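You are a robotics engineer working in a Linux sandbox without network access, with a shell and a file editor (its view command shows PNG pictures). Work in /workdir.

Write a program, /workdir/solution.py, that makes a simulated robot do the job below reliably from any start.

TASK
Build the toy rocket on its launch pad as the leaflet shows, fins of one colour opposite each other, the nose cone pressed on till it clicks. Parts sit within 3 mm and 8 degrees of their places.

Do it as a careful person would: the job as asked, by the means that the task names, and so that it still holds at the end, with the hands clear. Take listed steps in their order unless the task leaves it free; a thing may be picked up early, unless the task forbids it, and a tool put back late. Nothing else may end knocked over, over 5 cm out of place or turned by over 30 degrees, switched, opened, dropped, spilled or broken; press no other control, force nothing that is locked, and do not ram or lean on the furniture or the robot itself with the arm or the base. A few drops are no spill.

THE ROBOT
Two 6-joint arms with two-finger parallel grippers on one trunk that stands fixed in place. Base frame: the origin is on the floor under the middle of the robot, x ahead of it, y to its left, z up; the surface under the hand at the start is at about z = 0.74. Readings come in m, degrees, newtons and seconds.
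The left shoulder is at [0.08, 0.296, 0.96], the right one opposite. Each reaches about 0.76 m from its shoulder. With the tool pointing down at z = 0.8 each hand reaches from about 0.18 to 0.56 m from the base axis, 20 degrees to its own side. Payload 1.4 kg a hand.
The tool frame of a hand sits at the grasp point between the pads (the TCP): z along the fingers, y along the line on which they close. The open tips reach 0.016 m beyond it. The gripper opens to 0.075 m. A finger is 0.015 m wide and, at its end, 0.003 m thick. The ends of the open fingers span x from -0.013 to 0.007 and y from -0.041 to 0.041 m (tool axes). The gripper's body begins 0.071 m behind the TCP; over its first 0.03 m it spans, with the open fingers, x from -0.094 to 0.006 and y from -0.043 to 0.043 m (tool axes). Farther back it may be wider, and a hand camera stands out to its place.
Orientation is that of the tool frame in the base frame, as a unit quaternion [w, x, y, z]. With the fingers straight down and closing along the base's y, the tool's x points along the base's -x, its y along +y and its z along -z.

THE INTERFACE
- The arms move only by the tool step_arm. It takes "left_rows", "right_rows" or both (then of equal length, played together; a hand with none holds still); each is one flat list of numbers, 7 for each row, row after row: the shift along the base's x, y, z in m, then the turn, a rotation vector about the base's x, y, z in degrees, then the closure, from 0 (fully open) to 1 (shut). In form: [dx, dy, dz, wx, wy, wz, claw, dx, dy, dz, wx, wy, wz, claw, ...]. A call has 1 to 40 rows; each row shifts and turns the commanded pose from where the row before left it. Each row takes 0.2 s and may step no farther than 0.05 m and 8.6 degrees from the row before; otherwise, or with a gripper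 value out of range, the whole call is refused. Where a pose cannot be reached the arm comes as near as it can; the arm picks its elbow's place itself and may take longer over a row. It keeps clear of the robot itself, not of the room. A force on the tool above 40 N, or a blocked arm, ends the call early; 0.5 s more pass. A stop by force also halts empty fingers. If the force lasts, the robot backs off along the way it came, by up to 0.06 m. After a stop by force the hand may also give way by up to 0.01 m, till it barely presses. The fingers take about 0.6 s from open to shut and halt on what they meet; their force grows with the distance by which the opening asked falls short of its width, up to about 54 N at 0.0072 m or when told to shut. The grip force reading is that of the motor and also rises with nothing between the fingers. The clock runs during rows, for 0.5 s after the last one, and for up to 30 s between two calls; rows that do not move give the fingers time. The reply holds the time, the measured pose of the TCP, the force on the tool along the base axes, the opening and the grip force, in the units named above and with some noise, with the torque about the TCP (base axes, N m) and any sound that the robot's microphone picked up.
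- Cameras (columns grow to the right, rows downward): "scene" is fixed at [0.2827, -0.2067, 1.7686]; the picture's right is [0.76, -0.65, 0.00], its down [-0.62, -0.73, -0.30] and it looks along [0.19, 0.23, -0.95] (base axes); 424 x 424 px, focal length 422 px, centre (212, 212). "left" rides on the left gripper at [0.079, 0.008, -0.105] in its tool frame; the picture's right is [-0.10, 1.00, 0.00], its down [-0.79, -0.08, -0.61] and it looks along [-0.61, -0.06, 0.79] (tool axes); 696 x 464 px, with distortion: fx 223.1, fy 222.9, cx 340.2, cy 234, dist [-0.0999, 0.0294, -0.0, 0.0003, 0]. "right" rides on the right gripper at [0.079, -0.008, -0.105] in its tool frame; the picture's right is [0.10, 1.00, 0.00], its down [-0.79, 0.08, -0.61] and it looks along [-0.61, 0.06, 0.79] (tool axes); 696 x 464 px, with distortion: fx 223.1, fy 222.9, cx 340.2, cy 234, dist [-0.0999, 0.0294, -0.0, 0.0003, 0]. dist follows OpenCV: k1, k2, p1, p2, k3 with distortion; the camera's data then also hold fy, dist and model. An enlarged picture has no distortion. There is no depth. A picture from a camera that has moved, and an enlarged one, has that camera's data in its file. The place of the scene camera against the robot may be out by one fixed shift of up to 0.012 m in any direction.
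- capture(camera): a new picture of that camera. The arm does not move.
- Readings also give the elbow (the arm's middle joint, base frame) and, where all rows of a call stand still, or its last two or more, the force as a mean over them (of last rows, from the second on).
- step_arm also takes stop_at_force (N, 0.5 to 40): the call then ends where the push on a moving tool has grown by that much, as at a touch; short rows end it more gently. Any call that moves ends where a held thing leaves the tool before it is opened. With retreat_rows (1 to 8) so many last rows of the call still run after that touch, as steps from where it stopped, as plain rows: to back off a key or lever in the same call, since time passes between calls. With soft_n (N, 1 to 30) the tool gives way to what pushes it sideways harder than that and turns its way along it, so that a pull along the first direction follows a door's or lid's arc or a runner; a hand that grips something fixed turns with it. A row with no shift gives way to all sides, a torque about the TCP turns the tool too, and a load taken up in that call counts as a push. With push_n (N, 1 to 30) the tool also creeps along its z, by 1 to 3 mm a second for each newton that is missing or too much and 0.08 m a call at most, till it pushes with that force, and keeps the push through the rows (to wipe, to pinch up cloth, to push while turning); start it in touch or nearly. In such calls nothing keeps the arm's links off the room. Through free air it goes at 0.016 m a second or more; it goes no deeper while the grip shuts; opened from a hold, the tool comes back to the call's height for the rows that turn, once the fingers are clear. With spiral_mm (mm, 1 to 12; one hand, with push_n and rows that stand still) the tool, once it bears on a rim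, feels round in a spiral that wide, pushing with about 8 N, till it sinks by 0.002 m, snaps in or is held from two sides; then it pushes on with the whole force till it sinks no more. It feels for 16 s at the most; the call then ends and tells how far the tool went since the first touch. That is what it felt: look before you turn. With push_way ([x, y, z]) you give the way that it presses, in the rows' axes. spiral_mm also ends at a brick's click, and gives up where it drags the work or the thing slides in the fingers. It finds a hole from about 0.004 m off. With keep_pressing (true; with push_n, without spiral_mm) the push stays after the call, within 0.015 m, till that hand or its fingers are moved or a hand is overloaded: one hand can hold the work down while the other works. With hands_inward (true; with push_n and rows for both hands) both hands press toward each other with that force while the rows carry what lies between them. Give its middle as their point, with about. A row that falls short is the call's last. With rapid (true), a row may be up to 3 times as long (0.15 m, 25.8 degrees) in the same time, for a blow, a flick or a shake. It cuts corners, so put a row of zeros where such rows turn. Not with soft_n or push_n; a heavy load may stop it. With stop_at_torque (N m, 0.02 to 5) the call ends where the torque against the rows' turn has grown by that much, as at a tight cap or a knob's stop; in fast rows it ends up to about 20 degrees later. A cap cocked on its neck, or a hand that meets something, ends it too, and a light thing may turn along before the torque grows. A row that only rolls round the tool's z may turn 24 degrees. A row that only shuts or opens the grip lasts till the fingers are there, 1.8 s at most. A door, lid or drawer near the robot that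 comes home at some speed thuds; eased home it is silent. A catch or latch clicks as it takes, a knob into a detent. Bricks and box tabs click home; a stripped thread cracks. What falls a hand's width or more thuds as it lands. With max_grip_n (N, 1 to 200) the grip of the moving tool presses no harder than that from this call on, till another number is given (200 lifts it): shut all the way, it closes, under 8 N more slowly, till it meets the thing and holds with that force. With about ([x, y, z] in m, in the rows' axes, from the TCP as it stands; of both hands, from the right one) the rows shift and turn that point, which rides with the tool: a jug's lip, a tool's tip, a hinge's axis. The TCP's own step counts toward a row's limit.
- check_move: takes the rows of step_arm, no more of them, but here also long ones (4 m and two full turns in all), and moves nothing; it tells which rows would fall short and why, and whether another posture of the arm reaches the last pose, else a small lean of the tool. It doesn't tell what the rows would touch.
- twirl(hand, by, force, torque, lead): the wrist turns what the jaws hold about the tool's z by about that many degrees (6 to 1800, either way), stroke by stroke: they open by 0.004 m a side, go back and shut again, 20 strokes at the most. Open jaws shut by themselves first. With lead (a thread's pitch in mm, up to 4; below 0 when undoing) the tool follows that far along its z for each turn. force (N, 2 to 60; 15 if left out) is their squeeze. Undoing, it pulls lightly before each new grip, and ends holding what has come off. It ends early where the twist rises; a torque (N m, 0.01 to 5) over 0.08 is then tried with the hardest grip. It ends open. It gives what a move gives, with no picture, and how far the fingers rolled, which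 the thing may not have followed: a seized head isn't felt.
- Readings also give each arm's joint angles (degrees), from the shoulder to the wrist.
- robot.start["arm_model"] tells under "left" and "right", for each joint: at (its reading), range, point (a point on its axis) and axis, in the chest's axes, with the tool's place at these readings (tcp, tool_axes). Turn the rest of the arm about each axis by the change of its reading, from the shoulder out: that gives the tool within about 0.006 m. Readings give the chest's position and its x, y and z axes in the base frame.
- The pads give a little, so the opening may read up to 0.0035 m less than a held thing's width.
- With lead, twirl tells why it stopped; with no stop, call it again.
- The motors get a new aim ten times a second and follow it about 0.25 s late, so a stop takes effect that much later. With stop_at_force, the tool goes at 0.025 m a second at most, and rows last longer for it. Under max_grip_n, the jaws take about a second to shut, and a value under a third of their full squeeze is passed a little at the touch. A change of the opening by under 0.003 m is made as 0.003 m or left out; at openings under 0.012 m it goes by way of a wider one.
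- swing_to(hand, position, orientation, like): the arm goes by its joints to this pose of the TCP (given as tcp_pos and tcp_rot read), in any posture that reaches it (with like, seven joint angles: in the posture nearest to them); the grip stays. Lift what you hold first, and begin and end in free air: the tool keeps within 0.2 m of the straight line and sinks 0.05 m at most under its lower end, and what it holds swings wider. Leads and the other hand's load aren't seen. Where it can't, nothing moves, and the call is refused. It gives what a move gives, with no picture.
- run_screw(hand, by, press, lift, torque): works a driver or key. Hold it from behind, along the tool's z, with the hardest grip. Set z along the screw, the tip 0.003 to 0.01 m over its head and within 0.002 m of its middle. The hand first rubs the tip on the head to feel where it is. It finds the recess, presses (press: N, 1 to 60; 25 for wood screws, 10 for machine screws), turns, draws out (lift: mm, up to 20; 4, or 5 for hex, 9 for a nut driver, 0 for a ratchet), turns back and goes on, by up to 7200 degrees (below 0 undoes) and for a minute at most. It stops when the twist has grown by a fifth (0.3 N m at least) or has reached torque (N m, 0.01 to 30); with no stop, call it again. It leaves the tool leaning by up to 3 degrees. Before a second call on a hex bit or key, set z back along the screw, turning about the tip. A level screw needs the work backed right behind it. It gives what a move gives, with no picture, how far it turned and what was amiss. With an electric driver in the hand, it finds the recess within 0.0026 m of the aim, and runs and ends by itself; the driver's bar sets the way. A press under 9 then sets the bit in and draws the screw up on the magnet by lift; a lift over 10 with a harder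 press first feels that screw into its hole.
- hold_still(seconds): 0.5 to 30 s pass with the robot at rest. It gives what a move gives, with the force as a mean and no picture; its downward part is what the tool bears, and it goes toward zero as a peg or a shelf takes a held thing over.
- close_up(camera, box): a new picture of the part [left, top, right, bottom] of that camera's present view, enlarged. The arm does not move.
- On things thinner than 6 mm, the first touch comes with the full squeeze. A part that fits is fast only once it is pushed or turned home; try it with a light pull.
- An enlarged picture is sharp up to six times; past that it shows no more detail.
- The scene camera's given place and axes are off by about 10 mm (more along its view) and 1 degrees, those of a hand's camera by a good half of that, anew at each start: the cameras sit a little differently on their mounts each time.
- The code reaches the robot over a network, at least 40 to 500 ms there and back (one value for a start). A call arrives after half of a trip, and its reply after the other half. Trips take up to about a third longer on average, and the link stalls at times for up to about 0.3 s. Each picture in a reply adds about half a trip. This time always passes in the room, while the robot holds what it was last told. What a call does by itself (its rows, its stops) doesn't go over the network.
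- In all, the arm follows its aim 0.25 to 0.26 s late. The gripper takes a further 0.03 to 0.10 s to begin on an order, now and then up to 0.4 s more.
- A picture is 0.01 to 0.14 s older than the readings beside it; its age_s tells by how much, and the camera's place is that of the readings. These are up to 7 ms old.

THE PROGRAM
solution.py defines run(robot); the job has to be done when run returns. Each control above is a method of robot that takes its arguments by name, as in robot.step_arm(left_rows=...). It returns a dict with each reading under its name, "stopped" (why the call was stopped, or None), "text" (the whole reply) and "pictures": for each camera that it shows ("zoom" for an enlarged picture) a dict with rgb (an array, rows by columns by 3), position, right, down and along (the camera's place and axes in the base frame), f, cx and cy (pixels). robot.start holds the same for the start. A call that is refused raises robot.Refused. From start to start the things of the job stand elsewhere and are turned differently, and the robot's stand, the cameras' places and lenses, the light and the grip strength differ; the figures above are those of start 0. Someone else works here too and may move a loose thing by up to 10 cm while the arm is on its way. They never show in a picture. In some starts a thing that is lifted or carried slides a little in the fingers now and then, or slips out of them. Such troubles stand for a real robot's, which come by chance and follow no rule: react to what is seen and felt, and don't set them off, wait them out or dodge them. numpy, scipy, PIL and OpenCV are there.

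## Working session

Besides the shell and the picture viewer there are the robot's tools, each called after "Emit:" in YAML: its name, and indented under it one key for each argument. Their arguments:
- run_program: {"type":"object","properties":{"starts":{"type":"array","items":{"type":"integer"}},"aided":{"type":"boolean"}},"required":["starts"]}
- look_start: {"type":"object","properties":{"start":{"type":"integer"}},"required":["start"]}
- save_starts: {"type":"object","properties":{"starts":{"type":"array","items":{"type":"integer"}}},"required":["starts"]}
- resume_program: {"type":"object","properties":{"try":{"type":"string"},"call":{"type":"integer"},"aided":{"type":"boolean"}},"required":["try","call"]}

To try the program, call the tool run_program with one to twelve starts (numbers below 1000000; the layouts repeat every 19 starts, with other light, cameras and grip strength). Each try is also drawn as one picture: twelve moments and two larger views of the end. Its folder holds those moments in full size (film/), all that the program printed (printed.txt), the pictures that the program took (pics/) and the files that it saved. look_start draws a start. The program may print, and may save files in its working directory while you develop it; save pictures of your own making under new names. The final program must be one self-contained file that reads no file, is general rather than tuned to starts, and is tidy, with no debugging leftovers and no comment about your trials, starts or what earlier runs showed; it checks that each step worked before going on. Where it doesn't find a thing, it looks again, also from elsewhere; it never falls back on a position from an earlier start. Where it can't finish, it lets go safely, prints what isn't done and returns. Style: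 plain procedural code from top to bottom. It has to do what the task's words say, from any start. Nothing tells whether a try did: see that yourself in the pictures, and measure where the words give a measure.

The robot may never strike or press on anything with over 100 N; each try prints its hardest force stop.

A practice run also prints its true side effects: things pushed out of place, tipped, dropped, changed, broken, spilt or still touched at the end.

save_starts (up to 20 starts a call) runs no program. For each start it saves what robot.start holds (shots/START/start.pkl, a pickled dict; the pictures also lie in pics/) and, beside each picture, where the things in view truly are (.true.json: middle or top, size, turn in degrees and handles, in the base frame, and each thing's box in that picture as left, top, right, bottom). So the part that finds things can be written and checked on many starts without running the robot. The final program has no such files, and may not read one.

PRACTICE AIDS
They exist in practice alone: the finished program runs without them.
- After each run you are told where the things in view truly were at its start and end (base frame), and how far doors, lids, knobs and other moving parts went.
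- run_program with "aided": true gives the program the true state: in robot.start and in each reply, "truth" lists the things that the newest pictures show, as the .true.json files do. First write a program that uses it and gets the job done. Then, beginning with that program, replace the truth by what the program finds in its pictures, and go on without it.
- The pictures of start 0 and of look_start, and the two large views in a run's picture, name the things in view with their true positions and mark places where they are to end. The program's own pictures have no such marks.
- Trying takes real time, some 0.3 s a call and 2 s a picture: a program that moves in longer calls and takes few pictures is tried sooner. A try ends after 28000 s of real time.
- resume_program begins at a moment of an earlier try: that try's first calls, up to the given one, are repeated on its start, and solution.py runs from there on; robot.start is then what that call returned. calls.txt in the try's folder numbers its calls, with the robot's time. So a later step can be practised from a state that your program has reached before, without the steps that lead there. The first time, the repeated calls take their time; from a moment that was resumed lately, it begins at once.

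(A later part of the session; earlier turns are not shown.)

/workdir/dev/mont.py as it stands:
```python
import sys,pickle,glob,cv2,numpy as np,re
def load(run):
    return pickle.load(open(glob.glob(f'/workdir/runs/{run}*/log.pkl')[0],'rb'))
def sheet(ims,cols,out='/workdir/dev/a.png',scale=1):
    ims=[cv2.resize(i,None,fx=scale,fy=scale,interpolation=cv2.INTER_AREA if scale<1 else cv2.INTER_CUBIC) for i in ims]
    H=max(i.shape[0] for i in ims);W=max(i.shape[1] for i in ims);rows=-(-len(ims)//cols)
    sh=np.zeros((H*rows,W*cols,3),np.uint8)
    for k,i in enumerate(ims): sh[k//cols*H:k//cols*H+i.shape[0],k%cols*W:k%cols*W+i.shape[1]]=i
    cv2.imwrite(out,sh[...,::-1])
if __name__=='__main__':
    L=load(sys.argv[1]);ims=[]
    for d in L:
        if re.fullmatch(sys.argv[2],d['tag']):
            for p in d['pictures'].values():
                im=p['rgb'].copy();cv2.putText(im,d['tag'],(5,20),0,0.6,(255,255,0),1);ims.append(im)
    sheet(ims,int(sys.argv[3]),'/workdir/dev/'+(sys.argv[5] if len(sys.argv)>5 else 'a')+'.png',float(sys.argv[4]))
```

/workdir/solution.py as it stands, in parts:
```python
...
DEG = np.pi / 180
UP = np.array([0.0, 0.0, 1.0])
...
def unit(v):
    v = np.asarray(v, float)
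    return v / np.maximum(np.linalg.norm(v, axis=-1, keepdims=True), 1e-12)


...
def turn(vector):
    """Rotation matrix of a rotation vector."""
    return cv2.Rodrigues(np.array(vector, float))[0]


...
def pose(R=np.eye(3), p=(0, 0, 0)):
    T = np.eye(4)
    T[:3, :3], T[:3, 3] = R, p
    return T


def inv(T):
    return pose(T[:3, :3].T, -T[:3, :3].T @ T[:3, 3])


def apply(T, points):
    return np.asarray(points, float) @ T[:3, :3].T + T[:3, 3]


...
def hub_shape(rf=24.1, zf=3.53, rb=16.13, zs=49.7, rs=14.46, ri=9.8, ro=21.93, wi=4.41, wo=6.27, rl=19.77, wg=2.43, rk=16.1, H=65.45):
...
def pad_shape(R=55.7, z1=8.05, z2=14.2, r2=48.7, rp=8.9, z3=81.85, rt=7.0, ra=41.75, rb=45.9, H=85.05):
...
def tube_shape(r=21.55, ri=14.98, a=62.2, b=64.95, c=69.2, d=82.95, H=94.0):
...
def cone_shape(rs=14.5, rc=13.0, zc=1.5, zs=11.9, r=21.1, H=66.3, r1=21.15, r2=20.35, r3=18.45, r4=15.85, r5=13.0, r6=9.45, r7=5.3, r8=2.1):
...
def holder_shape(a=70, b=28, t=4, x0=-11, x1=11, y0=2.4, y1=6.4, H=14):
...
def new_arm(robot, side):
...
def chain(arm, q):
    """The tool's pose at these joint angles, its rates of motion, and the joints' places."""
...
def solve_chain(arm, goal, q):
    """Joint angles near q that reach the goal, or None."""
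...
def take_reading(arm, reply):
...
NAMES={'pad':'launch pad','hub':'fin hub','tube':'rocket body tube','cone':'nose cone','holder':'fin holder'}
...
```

Emit:
run_program:
  starts: [0,2,9,13]
  aided: true

```text
start 0: the program ran to its end; ended at 75 s after 84 calls; force stops 0; side effects: none; picture: runs/009_start0/film.png
truly, at the start (base frame, m): launch pad middle [0.506, 0.139, 0.791], turned -101.0 degrees; fin hub middle [0.334, 0.049, 0.782], turned 176.0 degrees; yellow rocket fin middle [0.432, -0.074, 0.775], turned 178.0 degrees; blue rocket fin middle [0.431, -0.11, 0.775], turned 178.0 degrees; yellow rocket fin middle [0.43, -0.146, 0.775], turned 178.0 degrees; blue rocket fin middle [0.428, -0.182, 0.775], turned 178.0 degrees; rocket body tube middle [0.505, 0.363, 0.796], turned -22.0 degrees; nose cone middle [0.331, 0.306, 0.769], turned -128.0 degrees; green project board middle [0.426, 0.062, 0.744], turned -92.0 degrees; fin holder middle [0.429, -0.128, 0.756], turned -92.0 degrees
truly, at the end (base frame, m): launch pad middle [0.506, 0.139, 0.791], turned -101.0 degrees; fin hub middle [0.334, 0.049, 0.782], turned 176.0 degrees; yellow rocket fin middle [0.432, -0.074, 0.775], turned 178.0 degrees; blue rocket fin middle [0.431, -0.11, 0.775], turned 178.0 degrees; yellow rocket fin middle [0.43, -0.146, 0.775], turned 178.0 degrees; blue rocket fin middle [0.428, -0.182, 0.775], turned 178.0 degrees; rocket body tube middle [0.505, 0.363, 0.796], turned -22.0 degrees; nose cone middle [0.331, 0.306, 0.769], turned -128.0 degrees; fin holder middle [0.429, -0.128, 0.756], turned -92.0 degrees; green project board middle [0.426, 0.062, 0.744], turned -92.0 degrees

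start 2: the program ran to its end; ended at 79 s after 80 calls; force stops 0; side effects: none; picture: runs/009_start2/film.png
truly, at the start (base frame, m): launch pad middle [0.535, -0.082, 0.79], turned 103.0 degrees; fin hub middle [0.355, 0.069, 0.782], turned -153.0 degrees; yellow rocket fin middle [0.382, -0.179, 0.775], turned 179.0 degrees; blue rocket fin middle [0.382, -0.215, 0.775], turned 179.0 degrees; yellow rocket fin middle [0.381, -0.251, 0.775], turned 179.0 degrees; blue rocket fin middle [0.38, -0.287, 0.775], turned 179.0 degrees; rocket body tube middle [0.393, 0.152, 0.796], turned 149.0 degrees; nose cone middle [0.494, 0.232, 0.769], turned -176.0 degrees; fin holder middle [0.379, -0.233, 0.756], turned -91.0 degrees; green project board middle [0.373, -0.043, 0.744], turned -91.0 degrees
truly, at the end (base frame, m): launch pad middle [0.535, -0.082, 0.79], turned 103.0 degrees; fin hub middle [0.355, 0.069, 0.782], turned -153.0 degrees; yellow rocket fin middle [0.382, -0.179, 0.775], turned 179.0 degrees; blue rocket fin middle [0.382, -0.215, 0.775], turned 179.0 degrees; yellow rocket fin middle [0.381, -0.251, 0.775], turned 179.0 degrees; blue rocket fin middle [0.38, -0.287, 0.775], turned 179.0 degrees; rocket body tube middle [0.393, 0.152, 0.796], turned 149.0 degrees; nose cone middle [0.494, 0.232, 0.769], turned -176.0 degrees; fin holder middle [0.379, -0.233, 0.756], turned -91.0 degrees; green project board middle [0.373, -0.043, 0.744], turned -91.0 degrees

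start 9: the program ran to its end; ended at 105 s after 86 calls; force stops 0; side effects: none; picture: runs/009_start9/film.png
truly, at the start (base frame, m): launch pad middle [0.488, 0.15, 0.791], turned 74.0 degrees; fin hub middle [0.273, 0.14, 0.782], turned 32.0 degrees; yellow rocket fin middle [0.359, -0.047, 0.775], turned 180.0 degrees; blue rocket fin middle [0.359, -0.083, 0.775], turned 180.0 degrees; yellow rocket fin middle [0.359, -0.119, 0.775], turned 180.0 degrees; blue rocket fin middle [0.359, -0.155, 0.775], turned 180.0 degrees; rocket body tube middle [0.413, 0.491, 0.761], turned -3.0 degrees; nose cone middle [0.382, 0.233, 0.769], turned -55.0 degrees; fin holder middle [0.357, -0.101, 0.756], turned -90.0 degrees; green project board middle [0.347, 0.089, 0.744], turned -90.0 degrees
truly, at the end (base frame, m): launch pad middle [0.488, 0.15, 0.791], turned 74.0 degrees; fin hub middle [0.273, 0.14, 0.782], turned 32.0 degrees; yellow rocket fin middle [0.359, -0.047, 0.775], turned 180.0 degrees; blue rocket fin middle [0.359, -0.083, 0.775], turned 180.0 degrees; yellow rocket fin middle [0.359, -0.119, 0.775], turned 180.0 degrees; blue rocket fin middle [0.359, -0.155, 0.775], turned 180.0 degrees; rocket body tube middle [0.413, 0.491, 0.761], turned -3.0 degrees; nose cone middle [0.382, 0.233, 0.769], turned -55.0 degrees; fin holder middle [0.357, -0.101, 0.756], turned -90.0 degrees; green project board middle [0.347, 0.089, 0.744], turned -90.0 degrees

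start 13: the program ran to its end; ended at 113 s after 87 calls; force stops 0; side effects: none; picture: runs/009_start13/film.png
truly, at the start (base frame, m): launch pad middle [0.488, -0.101, 0.791], turned 65.0 degrees; fin hub middle [0.304, 0.128, 0.782], turned -111.0 degrees; yellow rocket fin middle [0.357, -0.151, 0.775], turned -180.0 degrees; blue rocket fin middle [0.357, -0.187, 0.775], turned -180.0 degrees; yellow rocket fin middle [0.357, -0.223, 0.775], turned -180.0 degrees; blue rocket fin middle [0.357, -0.259, 0.775], turned -180.0 degrees; rocket body tube middle [0.471, 0.209, 0.796], turned -56.0 degrees; nose cone middle [0.581, 0.039, 0.76], turned -139.0 degrees; fin holder middle [0.355, -0.205, 0.756], turned -90.0 degrees; green project board middle [0.345, -0.015, 0.744], turned -90.0 degrees; rocket leaflet middle [0.716, -0.111, 0.873], turned -84.0 degrees
truly, at the end (base frame, m): launch pad middle [0.488, -0.101, 0.791], turned 65.0 degrees; fin hub middle [0.304, 0.128, 0.782], turned -111.0 degrees; yellow rocket fin middle [0.357, -0.151, 0.775], turned -180.0 degrees; blue rocket fin middle [0.357, -0.187, 0.775], turned -180.0 degrees; yellow rocket fin middle [0.357, -0.223, 0.775], turned -180.0 degrees; blue rocket fin middle [0.357, -0.259, 0.775], turned -180.0 degrees; rocket body tube middle [0.471, 0.209, 0.796], turned -56.0 degrees; nose cone middle [0.581, 0.039, 0.76], turned -139.0 degrees; fin holder middle [0.355, -0.205, 0.756], turned -90.0 degrees; green project board middle [0.345, -0.015, 0.744], turned -90.0 degrees
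```

```bash
cd /workdir; for s in 0 2 9 13; do echo == $s; grep fingers runs/009_start$s/out.txt; tail -9 runs/009_start$s/out.txt; done; grep search runs/009_start13/out.txt | cut -c1-110
```

```text
== 0
[4|1] fingers left 0.791 [14.1  0.4 -9.2] [ 0.243 -0.008 -0.156]
[45|37] fingers right 0.714 [-4.7 -3.4 -8.5] [ 0.112 -0.045 -0.022]
[84|72]     pad [0.497 0.147 0.788] err [-8.5  7.9 -3. ] tilt 0.441 0 yaw 1.76 -101 n 5
[84|72]     hub [0.329 0.052 0.779] err [-4.7  3.4 -3.1] tilt 0.433 0 yaw -2.47 176 n 8
[84|72]     tube [0.496 0.372 0.791] err [-9.   8.8 -4.9] tilt 0.87 0 yaw 0.308 -22 n 3
[84|72]     cone [0.321 0.312 0.767] err [-9.5  5.9 -2.2] tilt 102 103 yaw -39.6 -128 n 2
[84|72]     holder [ 0.429 -0.122  0.752] err [ 0.4  5.9 -4.2] tilt 1.17 0 yaw -0.186 -92 n 3
[84|72]     left [-0.  -0.3  1.   0.3  2.3 -0.4] [ 3.   0.2 -1.8] [-0.29  -0.326 -0.021] slack [-0.344 -0.929 -1.043 -0.9   -0.686 -0.559  0.303  0.902  0.951  0.65   0.636  0.597]
[84|72]     right [ 1.8  1.2 -1.2 -0.1  1.8 -2.5] [ 1.7 -0.9 -1.1] [-0.385  0.197  0.095] slack [-0.339 -0.819 -1.157 -0.834 -0.643 -0.551  0.346  0.907  0.67   1.02   0.635  0.559]
[84|72]     floor 44.2 far 0.62 cpu 20.3
[84|72] END 111 20.3
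== 2
[4|1] fingers left 0.844 [ 8.9  2.3 -4.6] [-0.32  -0.014  0.264]
[37|29] fingers right 0.742 [ 3.2  3.7 -3.4] [-0.212 -0.032  0.209]
[80|68]     pad [ 0.527 -0.087  0.783] err [-7.7 -5.1 -6.6] tilt 8.86 8 yaw -3.82 103 n 3
[80|68]     hub [0.349 0.066 0.776] err [-6.1 -3.2 -5.7] tilt 0.591 0 yaw 26.2 -153 n 8
[80|68]     tube [0.387 0.149 0.789] err [-5.7 -2.6 -7.1] tilt 0.551 0 yaw 1.37 149 n 3
[80|68]     cone [0.484 0.227 0.765] err [-10.3  -4.5  -4.2] tilt 102 103 yaw -86.5 -176 n 4
[80|68]     holder [ 0.373 -0.235  0.743] err [ -6.4  -2.3 -12.7] tilt 1.64 0 yaw -0.358 -91 n 2
[80|68]     left [-0.9 -0.6  2.5 -1.2 -2.7  1.5] [ 2.6  0.4 -1.3] [-0.004 -0.405 -0.207] slack [-0.457 -0.902 -1.134 -1.078 -0.583 -0.679  0.348  0.927  0.886  0.82   0.528  0.47 ]
[80|68]     right [-0.5 -0.3  1.8 -0.1  0.2  0.1] [ 2.1 -0.3 -0.7] [0.37  0.556 0.1  ] slack [-0.34  -0.844 -1.122 -0.885 -0.638 -0.636  0.366  0.941  0.931  0.87   0.731  0.671]
[80|68]     floor 41.8 far 0.62 cpu 19.4
[80|68] END 107 19.4
== 9
[4|1] fingers left 0.851 [ 2.8 -3.3  4.3] [ 0.052  0.021 -0.126]
[39|31] fingers right 0.823 [-5.7  2.9 -2.1] [ 0.084 -0.124 -0.112]
[86|74]     pad [0.478 0.159 0.789] err [-9.9  9.5 -1.7] tilt 0.565 0 yaw -8.97 74 n 3
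[86|74]     hub [0.262 0.148 0.776] err [-11.2   7.8  -5.6] tilt 0.52 0 yaw 3.6 32 n 1
[86|74]     tube [0.4   0.497 0.757] err [-12.5   6.2  -4.1] tilt 89.9 90 yaw 177 -3 n 1
[86|74]     cone [0.369 0.241 0.766] err [-13.    8.4  -3. ] tilt 104 103 yaw 33.6 -55 n 2
[86|74]     holder [ 0.354 -0.094  0.754] err [-3.5  6.7 -1.6] tilt 1.22 0 yaw 1.74 -90 n 3
[86|74]     left [-0.  -2.   2.6 -0.4  1.4 -4.7] [ 1.4 -0.4 -0.3] [0.051 0.464 0.371] slack [-0.336 -0.906 -1.185 -1.012 -0.559 -0.51   0.346  1.046  0.906  0.765  0.647  0.627]
[86|74]     right [-0.2  1.7 -1.3  1.8 -2.3 -1.4] [ 1.3 -0.4 -0.7] [0.295 0.497 0.03 ] slack [-0.302 -0.721 -1.11  -0.99  -0.52  -0.35   0.42   0.93   0.823  0.813  0.75   0.588]
[86|74]     floor 46.5 far 0.62 cpu 21.8
[86|74] END 128 21.8
== 13
[4|1] fingers left 0.852 [-4.6 -4.9  0.2] [ 0.154 -0.044 -0.081]
[46|38] fingers right 0.747 [-0.2 -6.1 -4.3] [ 0.28   0.002 -0.182]
[87|75]     pad [ 0.485 -0.094  0.787] err [-3.3  6.8 -4. ] tilt 0.547 0 yaw 4.51 65 n 5
[87|75]     hub [0.297 0.131 0.779] err [-7.4  3.1 -3.1] tilt 0.652 0 yaw 70.4 -111 n 6
[87|75]     tube [0.463 0.216 0.791] err [-8.1  7.5 -5.1] tilt 0.681 0 yaw -0.813 -56 n 4
[87|75]     cone [0.569 0.05  0.759] err [-12.3  10.6  -0.7] tilt 103 103 yaw -146 -139 n 4
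[87|75]     holder [ 0.354 -0.2    0.748] err [-0.7  5.  -8.2] tilt 3.14 0 yaw 1.49 -90 n 3
[87|75]     left [-1.3 -0.   1.3  1.1  0.   1.3] [ 2.6  0.1 -1.3] [-0.048 -0.493 -0.091] slack [-0.427 -0.813 -0.993 -0.931 -0.655 -0.548  0.381  0.87   0.856  0.785  0.718  0.511]
[87|75]     right [ 0.917  0.335  0.441 -1.002  0.895  0.573] [ 2.1  0.  -1. ] [-0.555  0.373  0.022] slack [-0.355 -1.006 -0.927 -0.914 -0.634 -0.561  0.395  0.779  0.97   0.759  0.635  0.675]
[87|75]     floor 44.1 far 0.62 cpu 23.7
[87|75] END 133 23.7
[6|3] search pad left [ 0.361 -0.259  0.773] 0.176 [ 0.38  -0.27   0.703] 1.05 0.702
[7|4] search pad left [ 0.363 -0.18   0.773] 0.134 [ 0.344 -0.193  0.771] 1.82 0.769
[8|5] search hub left [0.31  0.116 0.773] 0.934 [0.31  0.117 0.753] 1.53 0.752
[9|6] search tube left [0.287 0.13  0.772] 0.121 [0.378 0.075 0.766] 91.2 0.743
[9|6] search cone left [0.287 0.13  0.772] 0.117 [0.304 0.147 0.791] 103 0.764
[10|7] search tube left [0.32  0.11  0.772] 0.128 [0.377 0.075 0.761] 90.2 0.74
[10|7] search cone left [0.32  0.11  0.772] 0.131 [0.29  0.122 0.746] 104 0.719
[11|8] search tube left [0.508 0.197 0.772] 0.876 [0.472 0.201 0.748] 0.417 0.748
[11|8] search cone left [0.508 0.197 0.772] 0.27 [0.506 0.212 0.782] 101 0.756
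[12|9] search cone left [0.566 0.031 0.773] 0.938 [0.588 0.003 0.772] 103 0.745
[15|11] search pad left [ 0.344 -0.112  0.773] 0.0353 [ 0.327 -0.118  0.763] 0.301 0.763
[16|12] search pad left [ 0.423 -0.09   0.773] 0.85 [ 0.474 -0.097  0.74 ] 1.12 0.739
[17|13] search hub left [0.304 0.129 0.771] 0.933 [0.304 0.132 0.746] 0.491 0.746
[18|14] search tube left [0.28  0.128 0.773] 0.132 [0.233 0.08  0.784] 90 0.762
[18|14] search cone left [0.28  0.128 0.773] 0.152 [0.271 0.105 0.74 ] 0.556 0.74
[19|15] search tube left [0.308 0.142 0.773] 0.121 [0.269 0.185 0.75 ] 89.3 0.728
[19|15] search cone left [0.308 0.142 0.773] 0.18 [0.305 0.126 0.725] 1.21 0.725
[20|16] search tube left [0.319 0.093 0.773] 0.0825 [0.35  0.175 0.774] 90 0.753
[20|16] search cone left [0.319 0.093 0.773] 0.209 [0.311 0.116 0.714] 1.45 0.713
[21|17] search tube left [0.508 0.189 0.773] 0.887 [0.463 0.209 0.748] 0.459 0.747
[21|17] search cone left [0.508 0.189 0.773] 0.289 [0.509 0.169 0.776] 105 0.747
[22|18] search cone left [0.557 0.049 0.773] 0.951 [0.586 0.016 0.769] 103 0.741
[25|20] search pad left [ 0.34  -0.26   0.773] 0.103 [ 0.361 -0.294  0.722] 3.44 0.718
[26|21] search pad left [ 0.341 -0.171  0.773] 0.13 [ 0.363 -0.197  0.73 ] 2.04 0.728
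[27|22] search hub left [0.29  0.123 0.773] 0.915 [0.29  0.122 0.75 ] 1.24 0.75
[28|23] search tube left [0.287 0.102 0.776] 0.134 [0.27  0.04  0.762] 86.3 0.74
[28|23] search cone left [0.287 0.102 0.776] 0.118 [0.277 0.155 0.775] 103 0.748
[29|24] search tube left [0.471 0.201 0.776] 0.798 [0.459 0.203 0.752] 0.737 0.752
[29|24] search cone left [0.471 0.201 0.776] 0.169 [0.45  0.197 0.816] 104 0.788
[30|25] search cone left [0.558 0.038 0.776] 0.995 [0.58  0.006 0.773] 103 0.746
[33|27] search pad left [ 0.317 -0.124  0.778] 0.0685 [ 0.321 -0.158  0.771] 1.55 0.77
[34|28] search pad left [ 0.347 -0.243  0.778] 0.0517 [ 0.343 -0.286  0.748] 0.132 0.748
[35|29] search pad left [ 0.348 -0.165  0.778] 0.0737 [ 0.345 -0.207  0.746] 1.42 0.745
[36|30] search pad left [ 0.441 -0.113  0.778] 0.97 [ 0.474 -0.107  0.759] 0.915 0.758
[37|31] search hub left [ 0.322 -0.2    0.771] 0.0746 [ 0.32  -0.211  0.721] 2.72 0.72
[38|32] search hub left [ 0.334 -0.126  0.771] 0.0767 [ 0.325 -0.132  0.731] 1.6 0.73
[39|33] search hub left [0.49  0.22  0.771] 0.0918 [0.512 0.222 0.762] 1.48 0.761
[40|34] search hub left [0.613 0.019 0.771] 0.169 [0.599 0.046 0.782] 1.97 0.781
[41|35] search hub left [ 0.64  -0.188  0.771] 0.123 [ 0.632 -0.167  0.72 ] 1.23 0.72
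[42|36] search tube left [0.493 0.214 0.771] 0.877 [0.46  0.205 0.746] 0.665 0.745
[42|36] search cone left [0.493 0.214 0.771] 0.259 [0.49  0.195 0.791] 107 0.761
[43|37] search cone left [0.554 0.037 0.77 ] 0.937 [0.58  0.01  0.767] 103 0.74
[48|40] search pad right [ 0.36  -0.147  0.769] 0.193 [ 0.383 -0.179  0.702] 2.08 0.7
[49|41] search pad right [ 0.362 -0.221  0.769] 0.127 [ 0.345 -0.193  0.766] 1.92 0.764
[50|42] search hub right [0.3   0.137 0.769] 0.975 [0.297 0.129 0.748] 0.689 0.747
[51|43] search holder right [0.298 0.137 0.77 ] 0.281 [0.308 0.173 0.711] 2.22 0.708
[52|44] search holder right [ 0.34  -0.207  0.77 ] 0.793 [ 0.355 -0.2    0.744] 1.13 0.743
[55|46] search pad right [ 0.362 -0.145  0.77 ] 0.128 [ 0.402 -0.147  0.702] 1.12 0.701
[56|47] search pad right [ 0.364 -0.217  0.77 ] 0.128 [ 0.36  -0.186  0.753] 1.76 0.751
[57|48] search pad right [ 0.447 -0.077  0.77 ] 0.951 [ 0.487 -0.095  0.745] 0.454 0.745
[58|49] search hub right [ 0.341 -0.2    0.77 ] 0.139 [ 0.343 -0.205  0.714] 4.86 0.712
[59|50] search hub right [ 0.342 -0.163  0.77 ] 0.155 [ 0.324 -0.194  0.743] 0.785 0.743
[60|51] search hub right [ 0.342 -0.265  0.77 ] 0.172 [ 0.341 -0.248  0.721] 1.19 0.72
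[61|52] search hub right [ 0.343 -0.232  0.77 ] 0.177 [ 0.336 -0.249  0.728] 0.354 0.728
[62|53] search hub right [0.509 0.315 0.77 ] 0.0391 [0.513 0.309 0.767] 3.33 0.766
[63|54] search holder right [ 0.237 -0.676  0.77 ] 0 [ 0.27  -0.718  0.747] 0.0378 0.747
[64|55] search holder right [ 0.244 -0.478  0.77 ] 0 [ 0.268 -0.515  0.742] 0 0.742
[65|56] search holder right [0.302 0.084 0.77 ] 0.013 [0.308 0.143 0.75 ] 0.0326 0.75
[66|57] search holder right [ 0.338 -0.207  0.77 ] 0.609 [ 0.356 -0.198  0.741] 0.311 0.741
[69|59] search pad right [ 0.358 -0.139  0.77 ] 0.0776 [ 0.374 -0.158  0.722] 0.71 0.722
[70|60] search pad right [ 0.361 -0.212  0.77 ] 0.0907 [ 0.363 -0.192  0.772] 1.26 0.77
[71|61] search pad right [ 0.471 -0.105  0.77 ] 0.968 [ 0.483 -0.088  0.748] 0.504 0.747
[72|62] search hub right [0.295 0.14  0.77 ] 0.898 [0.294 0.131 0.748] 0.517 0.748
[73|63] search holder right [ 0.156 -0.204  0.772] 0.148 [ 0.127 -0.204  0.752] 0.628 0.751
[74|64] search holder right [0.297 0.137 0.772] 0.362 [0.291 0.191 0.735] 0.727 0.734
[75|65] search holder right [ 0.349 -0.209  0.772] 0.634 [ 0.354 -0.201  0.744] 3.21 0.74
[78|67] search pad right [ 0.362 -0.146  0.771] 0.12 [ 0.37  -0.185  0.738] 1.83 0.736
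[79|68] search pad right [ 0.369 -0.22   0.771] 0.0546 [ 0.36  -0.191  0.764] 1.38 0.763
[80|69] search pad right [ 0.459 -0.097  0.771] 0.966 [ 0.485 -0.094  0.748] 0.574 0.748
[81|70] search hub right [0.3   0.144 0.77 ] 0.743 [0.297 0.132 0.749] 0.756 0.748
[82|71] search holder right [0.299 0.142 0.769] 0.22 [0.303 0.174 0.723] 0.467 0.723
[83|72] search holder right [ 0.354 -0.153  0.769] 0.241 [ 0.353 -0.191  0.745] 0.956 0.744
[84|73] search holder right [ 0.361 -0.215  0.769] 0.349 [ 0.36  -0.201  0.733] 1.56 0.732
[85|74] search holder right [ 0.467 -0.096  0.769] 0.0959 [ 0.492 -0.053  0.775] 0.926 0.774
[86|75] search holder right [0.625 0.043 0.769] 0.158 [0.666 0.062 0.709] 1.4 0.707
```

```bash
cd /workdir/dev && cat > cal3.py <<'E'
import sys;sys.path.insert(0,'/workdir')
from solution import *
import glob
SH={'pad':pad_shape(),'hub':hub_shape(),'tube':tube_shape(),'cone':cone_shape(),'holder':holder_shape()};names=list(SH);sets=[]
for run in sys.argv[1:]:
  for d in glob.glob('/workdir/runs/%s_*'%run):
    class R: start=pickle.load(open('/workdir/shots/%s/start.pkl'%d.split('start')[1],'rb'))
    P=pickle.load(open(d+'/dbg.pkl','rb'))
    for h in('left','right'):
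        a=new_arm(R,h);V=[v for v in P['views'] if v['side']==h];X=inv(V[1]['tool'])@V[1]['T'];D=[]
        for v in V[1:]:
            for sign,reach,cam,T,s in v['fits']:
                k=[i for i,n in enumerate(names) if abs(SH[n]['reach']-reach)<1e-6]
                if s<.6 or not k or k[0]==4:continue
                k=k[0];t=P['truth'][NAMES[names[k]]][0][1];q=v['q'];W,J,p=chain(a,q)
                M=[(1.2,(p[1]+p[2])/2,2),(1.0,(p[2]+p[3])/2,3),(0.5,p[3],3),(0.4,p[4],4),(0.35,p[5],5),(0.6,apply(W,[-.04,0,-.085]),6)]
                tau=np.array([sum(J[3:,j]@np.cross(c-p[j],[0,0,-9.8*m]) for m,c,kk in M if j<kk) for j in range(6)])
                D.append((q,inv(cam)@T,tau,k,t))
        sets.append((d[-10:],h,a,X,D))
def res1(x,g,a,X,D):
    o=[];X=pose(turn(x[9:12]),x[6:9]+g[9:12]*.1)@X
    for q,O,tau,k,t in D:
        dq=x[:6].copy();dq[1:]+=g[4:9]*tau[1:]*.1;m=SH[names[k]]['middle']
        W=chain(a,q+dq)[0]@X@pose(O[:3,:3],O[:3,3]*(1+g[k]))
        p=(apply(W,m)-t['centre'])*1e3;e=unit(W[:3,3]-chain(a,q)[0][:3,3]);p=p-e*(e@p)*.6
        w=np.cross(W[:3,2],UP)*(t['tilt']==0)
        o.append(np.r_[p,w/DEG*2])
    return np.r_[np.ravel(o),x[:6]/.04*.7,x[6:9]/.0005*.7,x[9:12]/.008*.7]
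xs=[np.zeros(12) for s in sets];g=np.zeros(12)
for it in range(3):
    H=np.eye(12)*400;b=-400*g.copy();sv=[]
    for x,(run,h,a,X,D) in zip(xs,sets):
        r=res1(x,g,a,X,D);B=np.stack([(res1(x+d,g,a,X,D)-r)/1e-6 for d in np.eye(12)*1e-6],1);A=np.stack([(res1(x,g+d,a,X,D)-r)/1e-6 for d in np.eye(12)*1e-6],1)
        K=np.linalg.pinv(B);A2=A-B@K@A;H+=A2.T@A2;b-=A2.T@r;sv.append((K,A,r))
    dg=np.linalg.solve(H,b);g+=dg
    for x,(K,A,r) in zip(xs,sv):x-=K@(r+A@dg)
sd=np.sqrt(np.diag(np.linalg.inv(H)))*.7
print('scale %',g[:4]*100,sd[:4]*100,'\nflex deg/Nm',g[4:9]/DEG*.1,sd[4:9]/DEG*.1,'\nfinger mm',g[9:]*100,sd[9:]*100)
for x,(run,h,a,X,D) in zip(xs,sets):
    r=res1(x,g,a,X,D)[:6*len(D)].reshape(-1,6)/[1,1,1,2,2,2]
    print(run,h,len(D),'rms',np.sqrt((r**2).mean(0)).round(2),'off',(x[:6]/DEG).round(1),'cam',(x[6:9]*1e3).round(1),(x[9:]/DEG).round(1))
E
python3 cal3.py 009
```

```text
scale % [0.689 0.579 0.868 2.049] [0.119 0.116 0.139 0.127] 
flex deg/Nm [ 0.08   0.06   0.956 -0.659 -0.001] [0.015 0.088 0.137 0.189 0.201] 
finger mm [ 4.752 -1.304  1.279] [0.45  0.426 1.038]
09_start13 left 13 rms [1.23 1.42 0.76 0.32 0.33 0.  ] off [-0.9  0.9 -2.8  2.3  0.3  1.3] cam [-0.2 -0.2  0.3] [ 0.  -0.3  0.1]
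09_start13 right 6 rms [0.34 0.54 0.26 0.16 0.21 0.  ] off [ 0.8 -0.5 -1.5  0.2  1.6  1.7] cam [ 0.1  0.3 -0. ] [-0.7  0.  -0.1]
009_start9 left 7 rms [1.4  2.41 1.12 0.49 0.31 0.  ] off [ 0.5  0.3 -2.   0.5  1.7 -4.9] cam [-0.5 -0.   0.3] [ 0.5 -0.1  0.2]
009_start9 right 3 rms [0.71 0.87 0.92 0.37 0.08 0.  ] off [-1.  -0.1 -1.7  2.3 -1.8  0. ] cam [ 0.2 -0.1 -0.3] [0.3 0.3 0.1]
009_start0 left 12 rms [1.07 2.03 0.7  0.41 0.31 0.  ] off [ 0.6  0.6 -2.7  1.3  2.6 -0.2] cam [-0.  -0.5  0.3] [-0.1 -0.3  0.4]
009_start0 right 5 rms [0.32 0.67 0.35 0.15 0.19 0.  ] off [ 1.1  0.  -2.6  0.7  2.1 -1.5] cam [-0.1  0.2 -0. ] [-0.5  0.  -0.2]
009_start2 left 12 rms [1.09 1.11 0.83 0.23 0.16 0.  ] off [-1.6 -0.4 -1.3  0.6 -2.4  1.3] cam [ 0.5  0.3 -0.5] [ 0.  -0.4 -0.2]
009_start2 right 5 rms [0.36 0.64 0.46 0.05 0.14 0.  ] off [ 0.2  0.2 -1.9  1.1  1.1  0.6] cam [0.1 0.1 0. ] [ 0.   0.5 -0. ]
```

```bash
cd /workdir/dev && cat > k1.py <<'E'
import sys;sys.path.insert(0,'/workdir')
from solution import *
from mont import load
for run in('007_start0','007_start9'):
    class R: start=pickle.load(open('/workdir/shots/%s/start.pkl'%run[9:],'rb'))
    L=load(run)
    for h in('left','right'):
        a=new_arm(R,h);X=[];Y=[]
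        for d in L[1:]:
            if h+'_tcp_pos' not in d:continue
            take_reading(a,d);qc=solve_chain(a,d['cmd'][h],a['q'])
            if qc is None:continue
            J=chain(a,a['q'])[1];w=np.r_[d.get(h+'_mean force',d[h+'_ft_force']),d[h+'_wrist_torque']]
            X.append(a['q']-qc);Y.append(J.T@w)
        X=np.array(X);Y=np.array(Y)
        print(run,h,len(X),'K',(X*Y).sum(0)/(X*X).sum(0),'corr',[round(np.corrcoef(X[:,j],Y[:,j])[0,1],2) for j in range(6)],'rms x',X.std(0)/DEG,'rms tau',Y.std(0))
print([k for k in L[3] if k.startswith('left')])
E
python3 k1.py; cat ../runs/005_start0/out.txt | tail -70 | grep -E "left_(ft|mean|wrist|tcp_pos|finger|gripper)|^\[|0\.0[0-9].*\]" | head -40
```

```text
007_start0 left 134 K [-0.223 -0.199  3.465  0.584 -0.059 -0.032] corr [np.float64(-0.28), np.float64(-0.08), np.float64(0.37), np.float64(0.1), np.float64(-0.19), np.float64(-0.33)] rms x [11.5    7.072  3.772  7.724 14.205 31.903] rms tau [0.158 0.261 0.539 0.343 0.084 0.052]
007_start0 right 134 K [ 24.762  -4.381  30.701 -10.29   -2.012   1.842] corr [np.float64(0.41), np.float64(-0.18), np.float64(0.85), np.float64(-0.57), np.float64(-0.25), np.float64(0.52)] rms x [0.182 0.67  0.811 1.154 0.645 0.826] rms tau [0.184 0.279 0.547 0.361 0.08  0.051]
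007_start9 left 136 K [ 0.307  0.265 -0.66   0.469 -0.277  0.086] corr [np.float64(0.17), np.float64(0.07), np.float64(-0.15), np.float64(0.28), np.float64(-0.31), np.float64(0.28)] rms x [4.209 4.951 7.331 7.502 5.897 7.7  ] rms tau [0.134 0.212 0.485 0.304 0.093 0.049]
007_start9 right 134 K [ 7.513 -2.55   5.427 -4.274 -0.012  0.027] corr [np.float64(0.27), np.float64(-0.16), np.float64(0.48), np.float64(-0.47), np.float64(0.01), np.float64(0.05)] rms x [0.312 1.105 1.67  1.805 0.741 2.269] rms tau [0.153 0.313 0.55  0.383 0.072 0.043]
['left_tcp_pos', 'left_tcp_rot', 'left_ft_force', 'left_mean force', 'left_wrist_torque', 'left_gripper_width', 'left_finger_force', 'left_joint angles', 'left_elbow', "left joints allow a turn about the tool's z of"]
slow18 err [-0.54  0.54 -3.66] [-0.28  0.5   0.02] dq [ 0.03  0.73 -0.28  0.1  -0.16  0.09] fk [ 0.21  0.12 -0.06]
slow18 err [-1.86 -0.49 -6.77] [-0.55  0.8   0.13] dq [ 0.05  0.98  0.05 -0.08 -0.23  0.02] fk [0.02 0.27 0.25]
slow18 err [0.84 2.24 0.11] [ 0.34 -0.26  0.18] dq [ 0.1   0.12 -0.08 -0.46 -0.07 -0.05] fk [0.12 0.21 0.11]
slow18 err [-1.13  0.44 -2.05] [-0.12  0.29  0.21] dq [ 0.09  0.29  0.02 -0.03 -0.17 -0.05] fk [ 0.2  -0.13 -0.2 ]
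left_tcp_pos: [0.5014, 0.1445, 0.8221]
left_tcp_rot: [0.179, 0.168, 0.969, -0.041]
left_ft_force: [-0.2, 0.6, 5.3]
left_mean force: [-0.44, 0.67, 3.69]
left_wrist_torque: [-0.33, 0.19, -0.04]
left_gripper_width: 0.0176
left_finger_force: 54.2
right_tcp_rot: [0.003, 0.002, 1.0, 0.004]
right_wrist_torque: [0.02, -0.05, -0.04]
right_elbow: [0.095, -0.3, 1.224]
chest position: [-0.0001, -0.0, 0.9599]
chest axes: [[1.0, 0.0, 0.0001], [0.0, 1.0, 0.0], [-0.0001, 0.0, 1.0]]
left_tcp_pos: [0.4875, 0.1483, 0.8274]
left_tcp_rot: [0.146, 0.168, 0.974, -0.036]
left_ft_force: [-1.4, 0.3, -4.9]
left_mean force: [-0.94, 0.26, -3.86]
left_wrist_torque: [-0.04, -0.08, 0.02]
left_gripper_width: 0.0173
left_finger_force: 54.6
right_tcp_rot: [0.003, 0.002, 1.0, 0.004]
right_wrist_torque: [0.0, -0.02, -0.03]
right_elbow: [0.095, -0.3, 1.224]
chest axes: [[1.0, 0.0, -0.0001], [0.0, 1.0, 0.0], [0.0001, 0.0, 1.0]] [-0.01  0.   -0.02 -0.    0.05  0.  ]
left_tcp_pos: [0.4224, 0.0751, 0.8236]
left_tcp_rot: [0.13, 0.485, 0.861, -0.082]
left_ft_force: [0.0, 3.3, 9.2]
left_mean force: [0.48, 2.69, 9.17]
left_wrist_torque: [-0.26, 0.44, -0.12]
left_gripper_width: 0.0173
left_finger_force: 53.7
right_tcp_rot: [0.003, 0.002, 1.0, 0.004]
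right_wrist_torque: [0.0, -0.02, -0.07]
right_elbow: [0.095, -0.3, 1.224]
chest position: [-0.0001, 0.0001, 0.9599]
chest axes: [[1.0, 0.0, 0.0001], [0.0, 1.0, -0.0001], [-0.0001, 0.0001, 1.0]]
```

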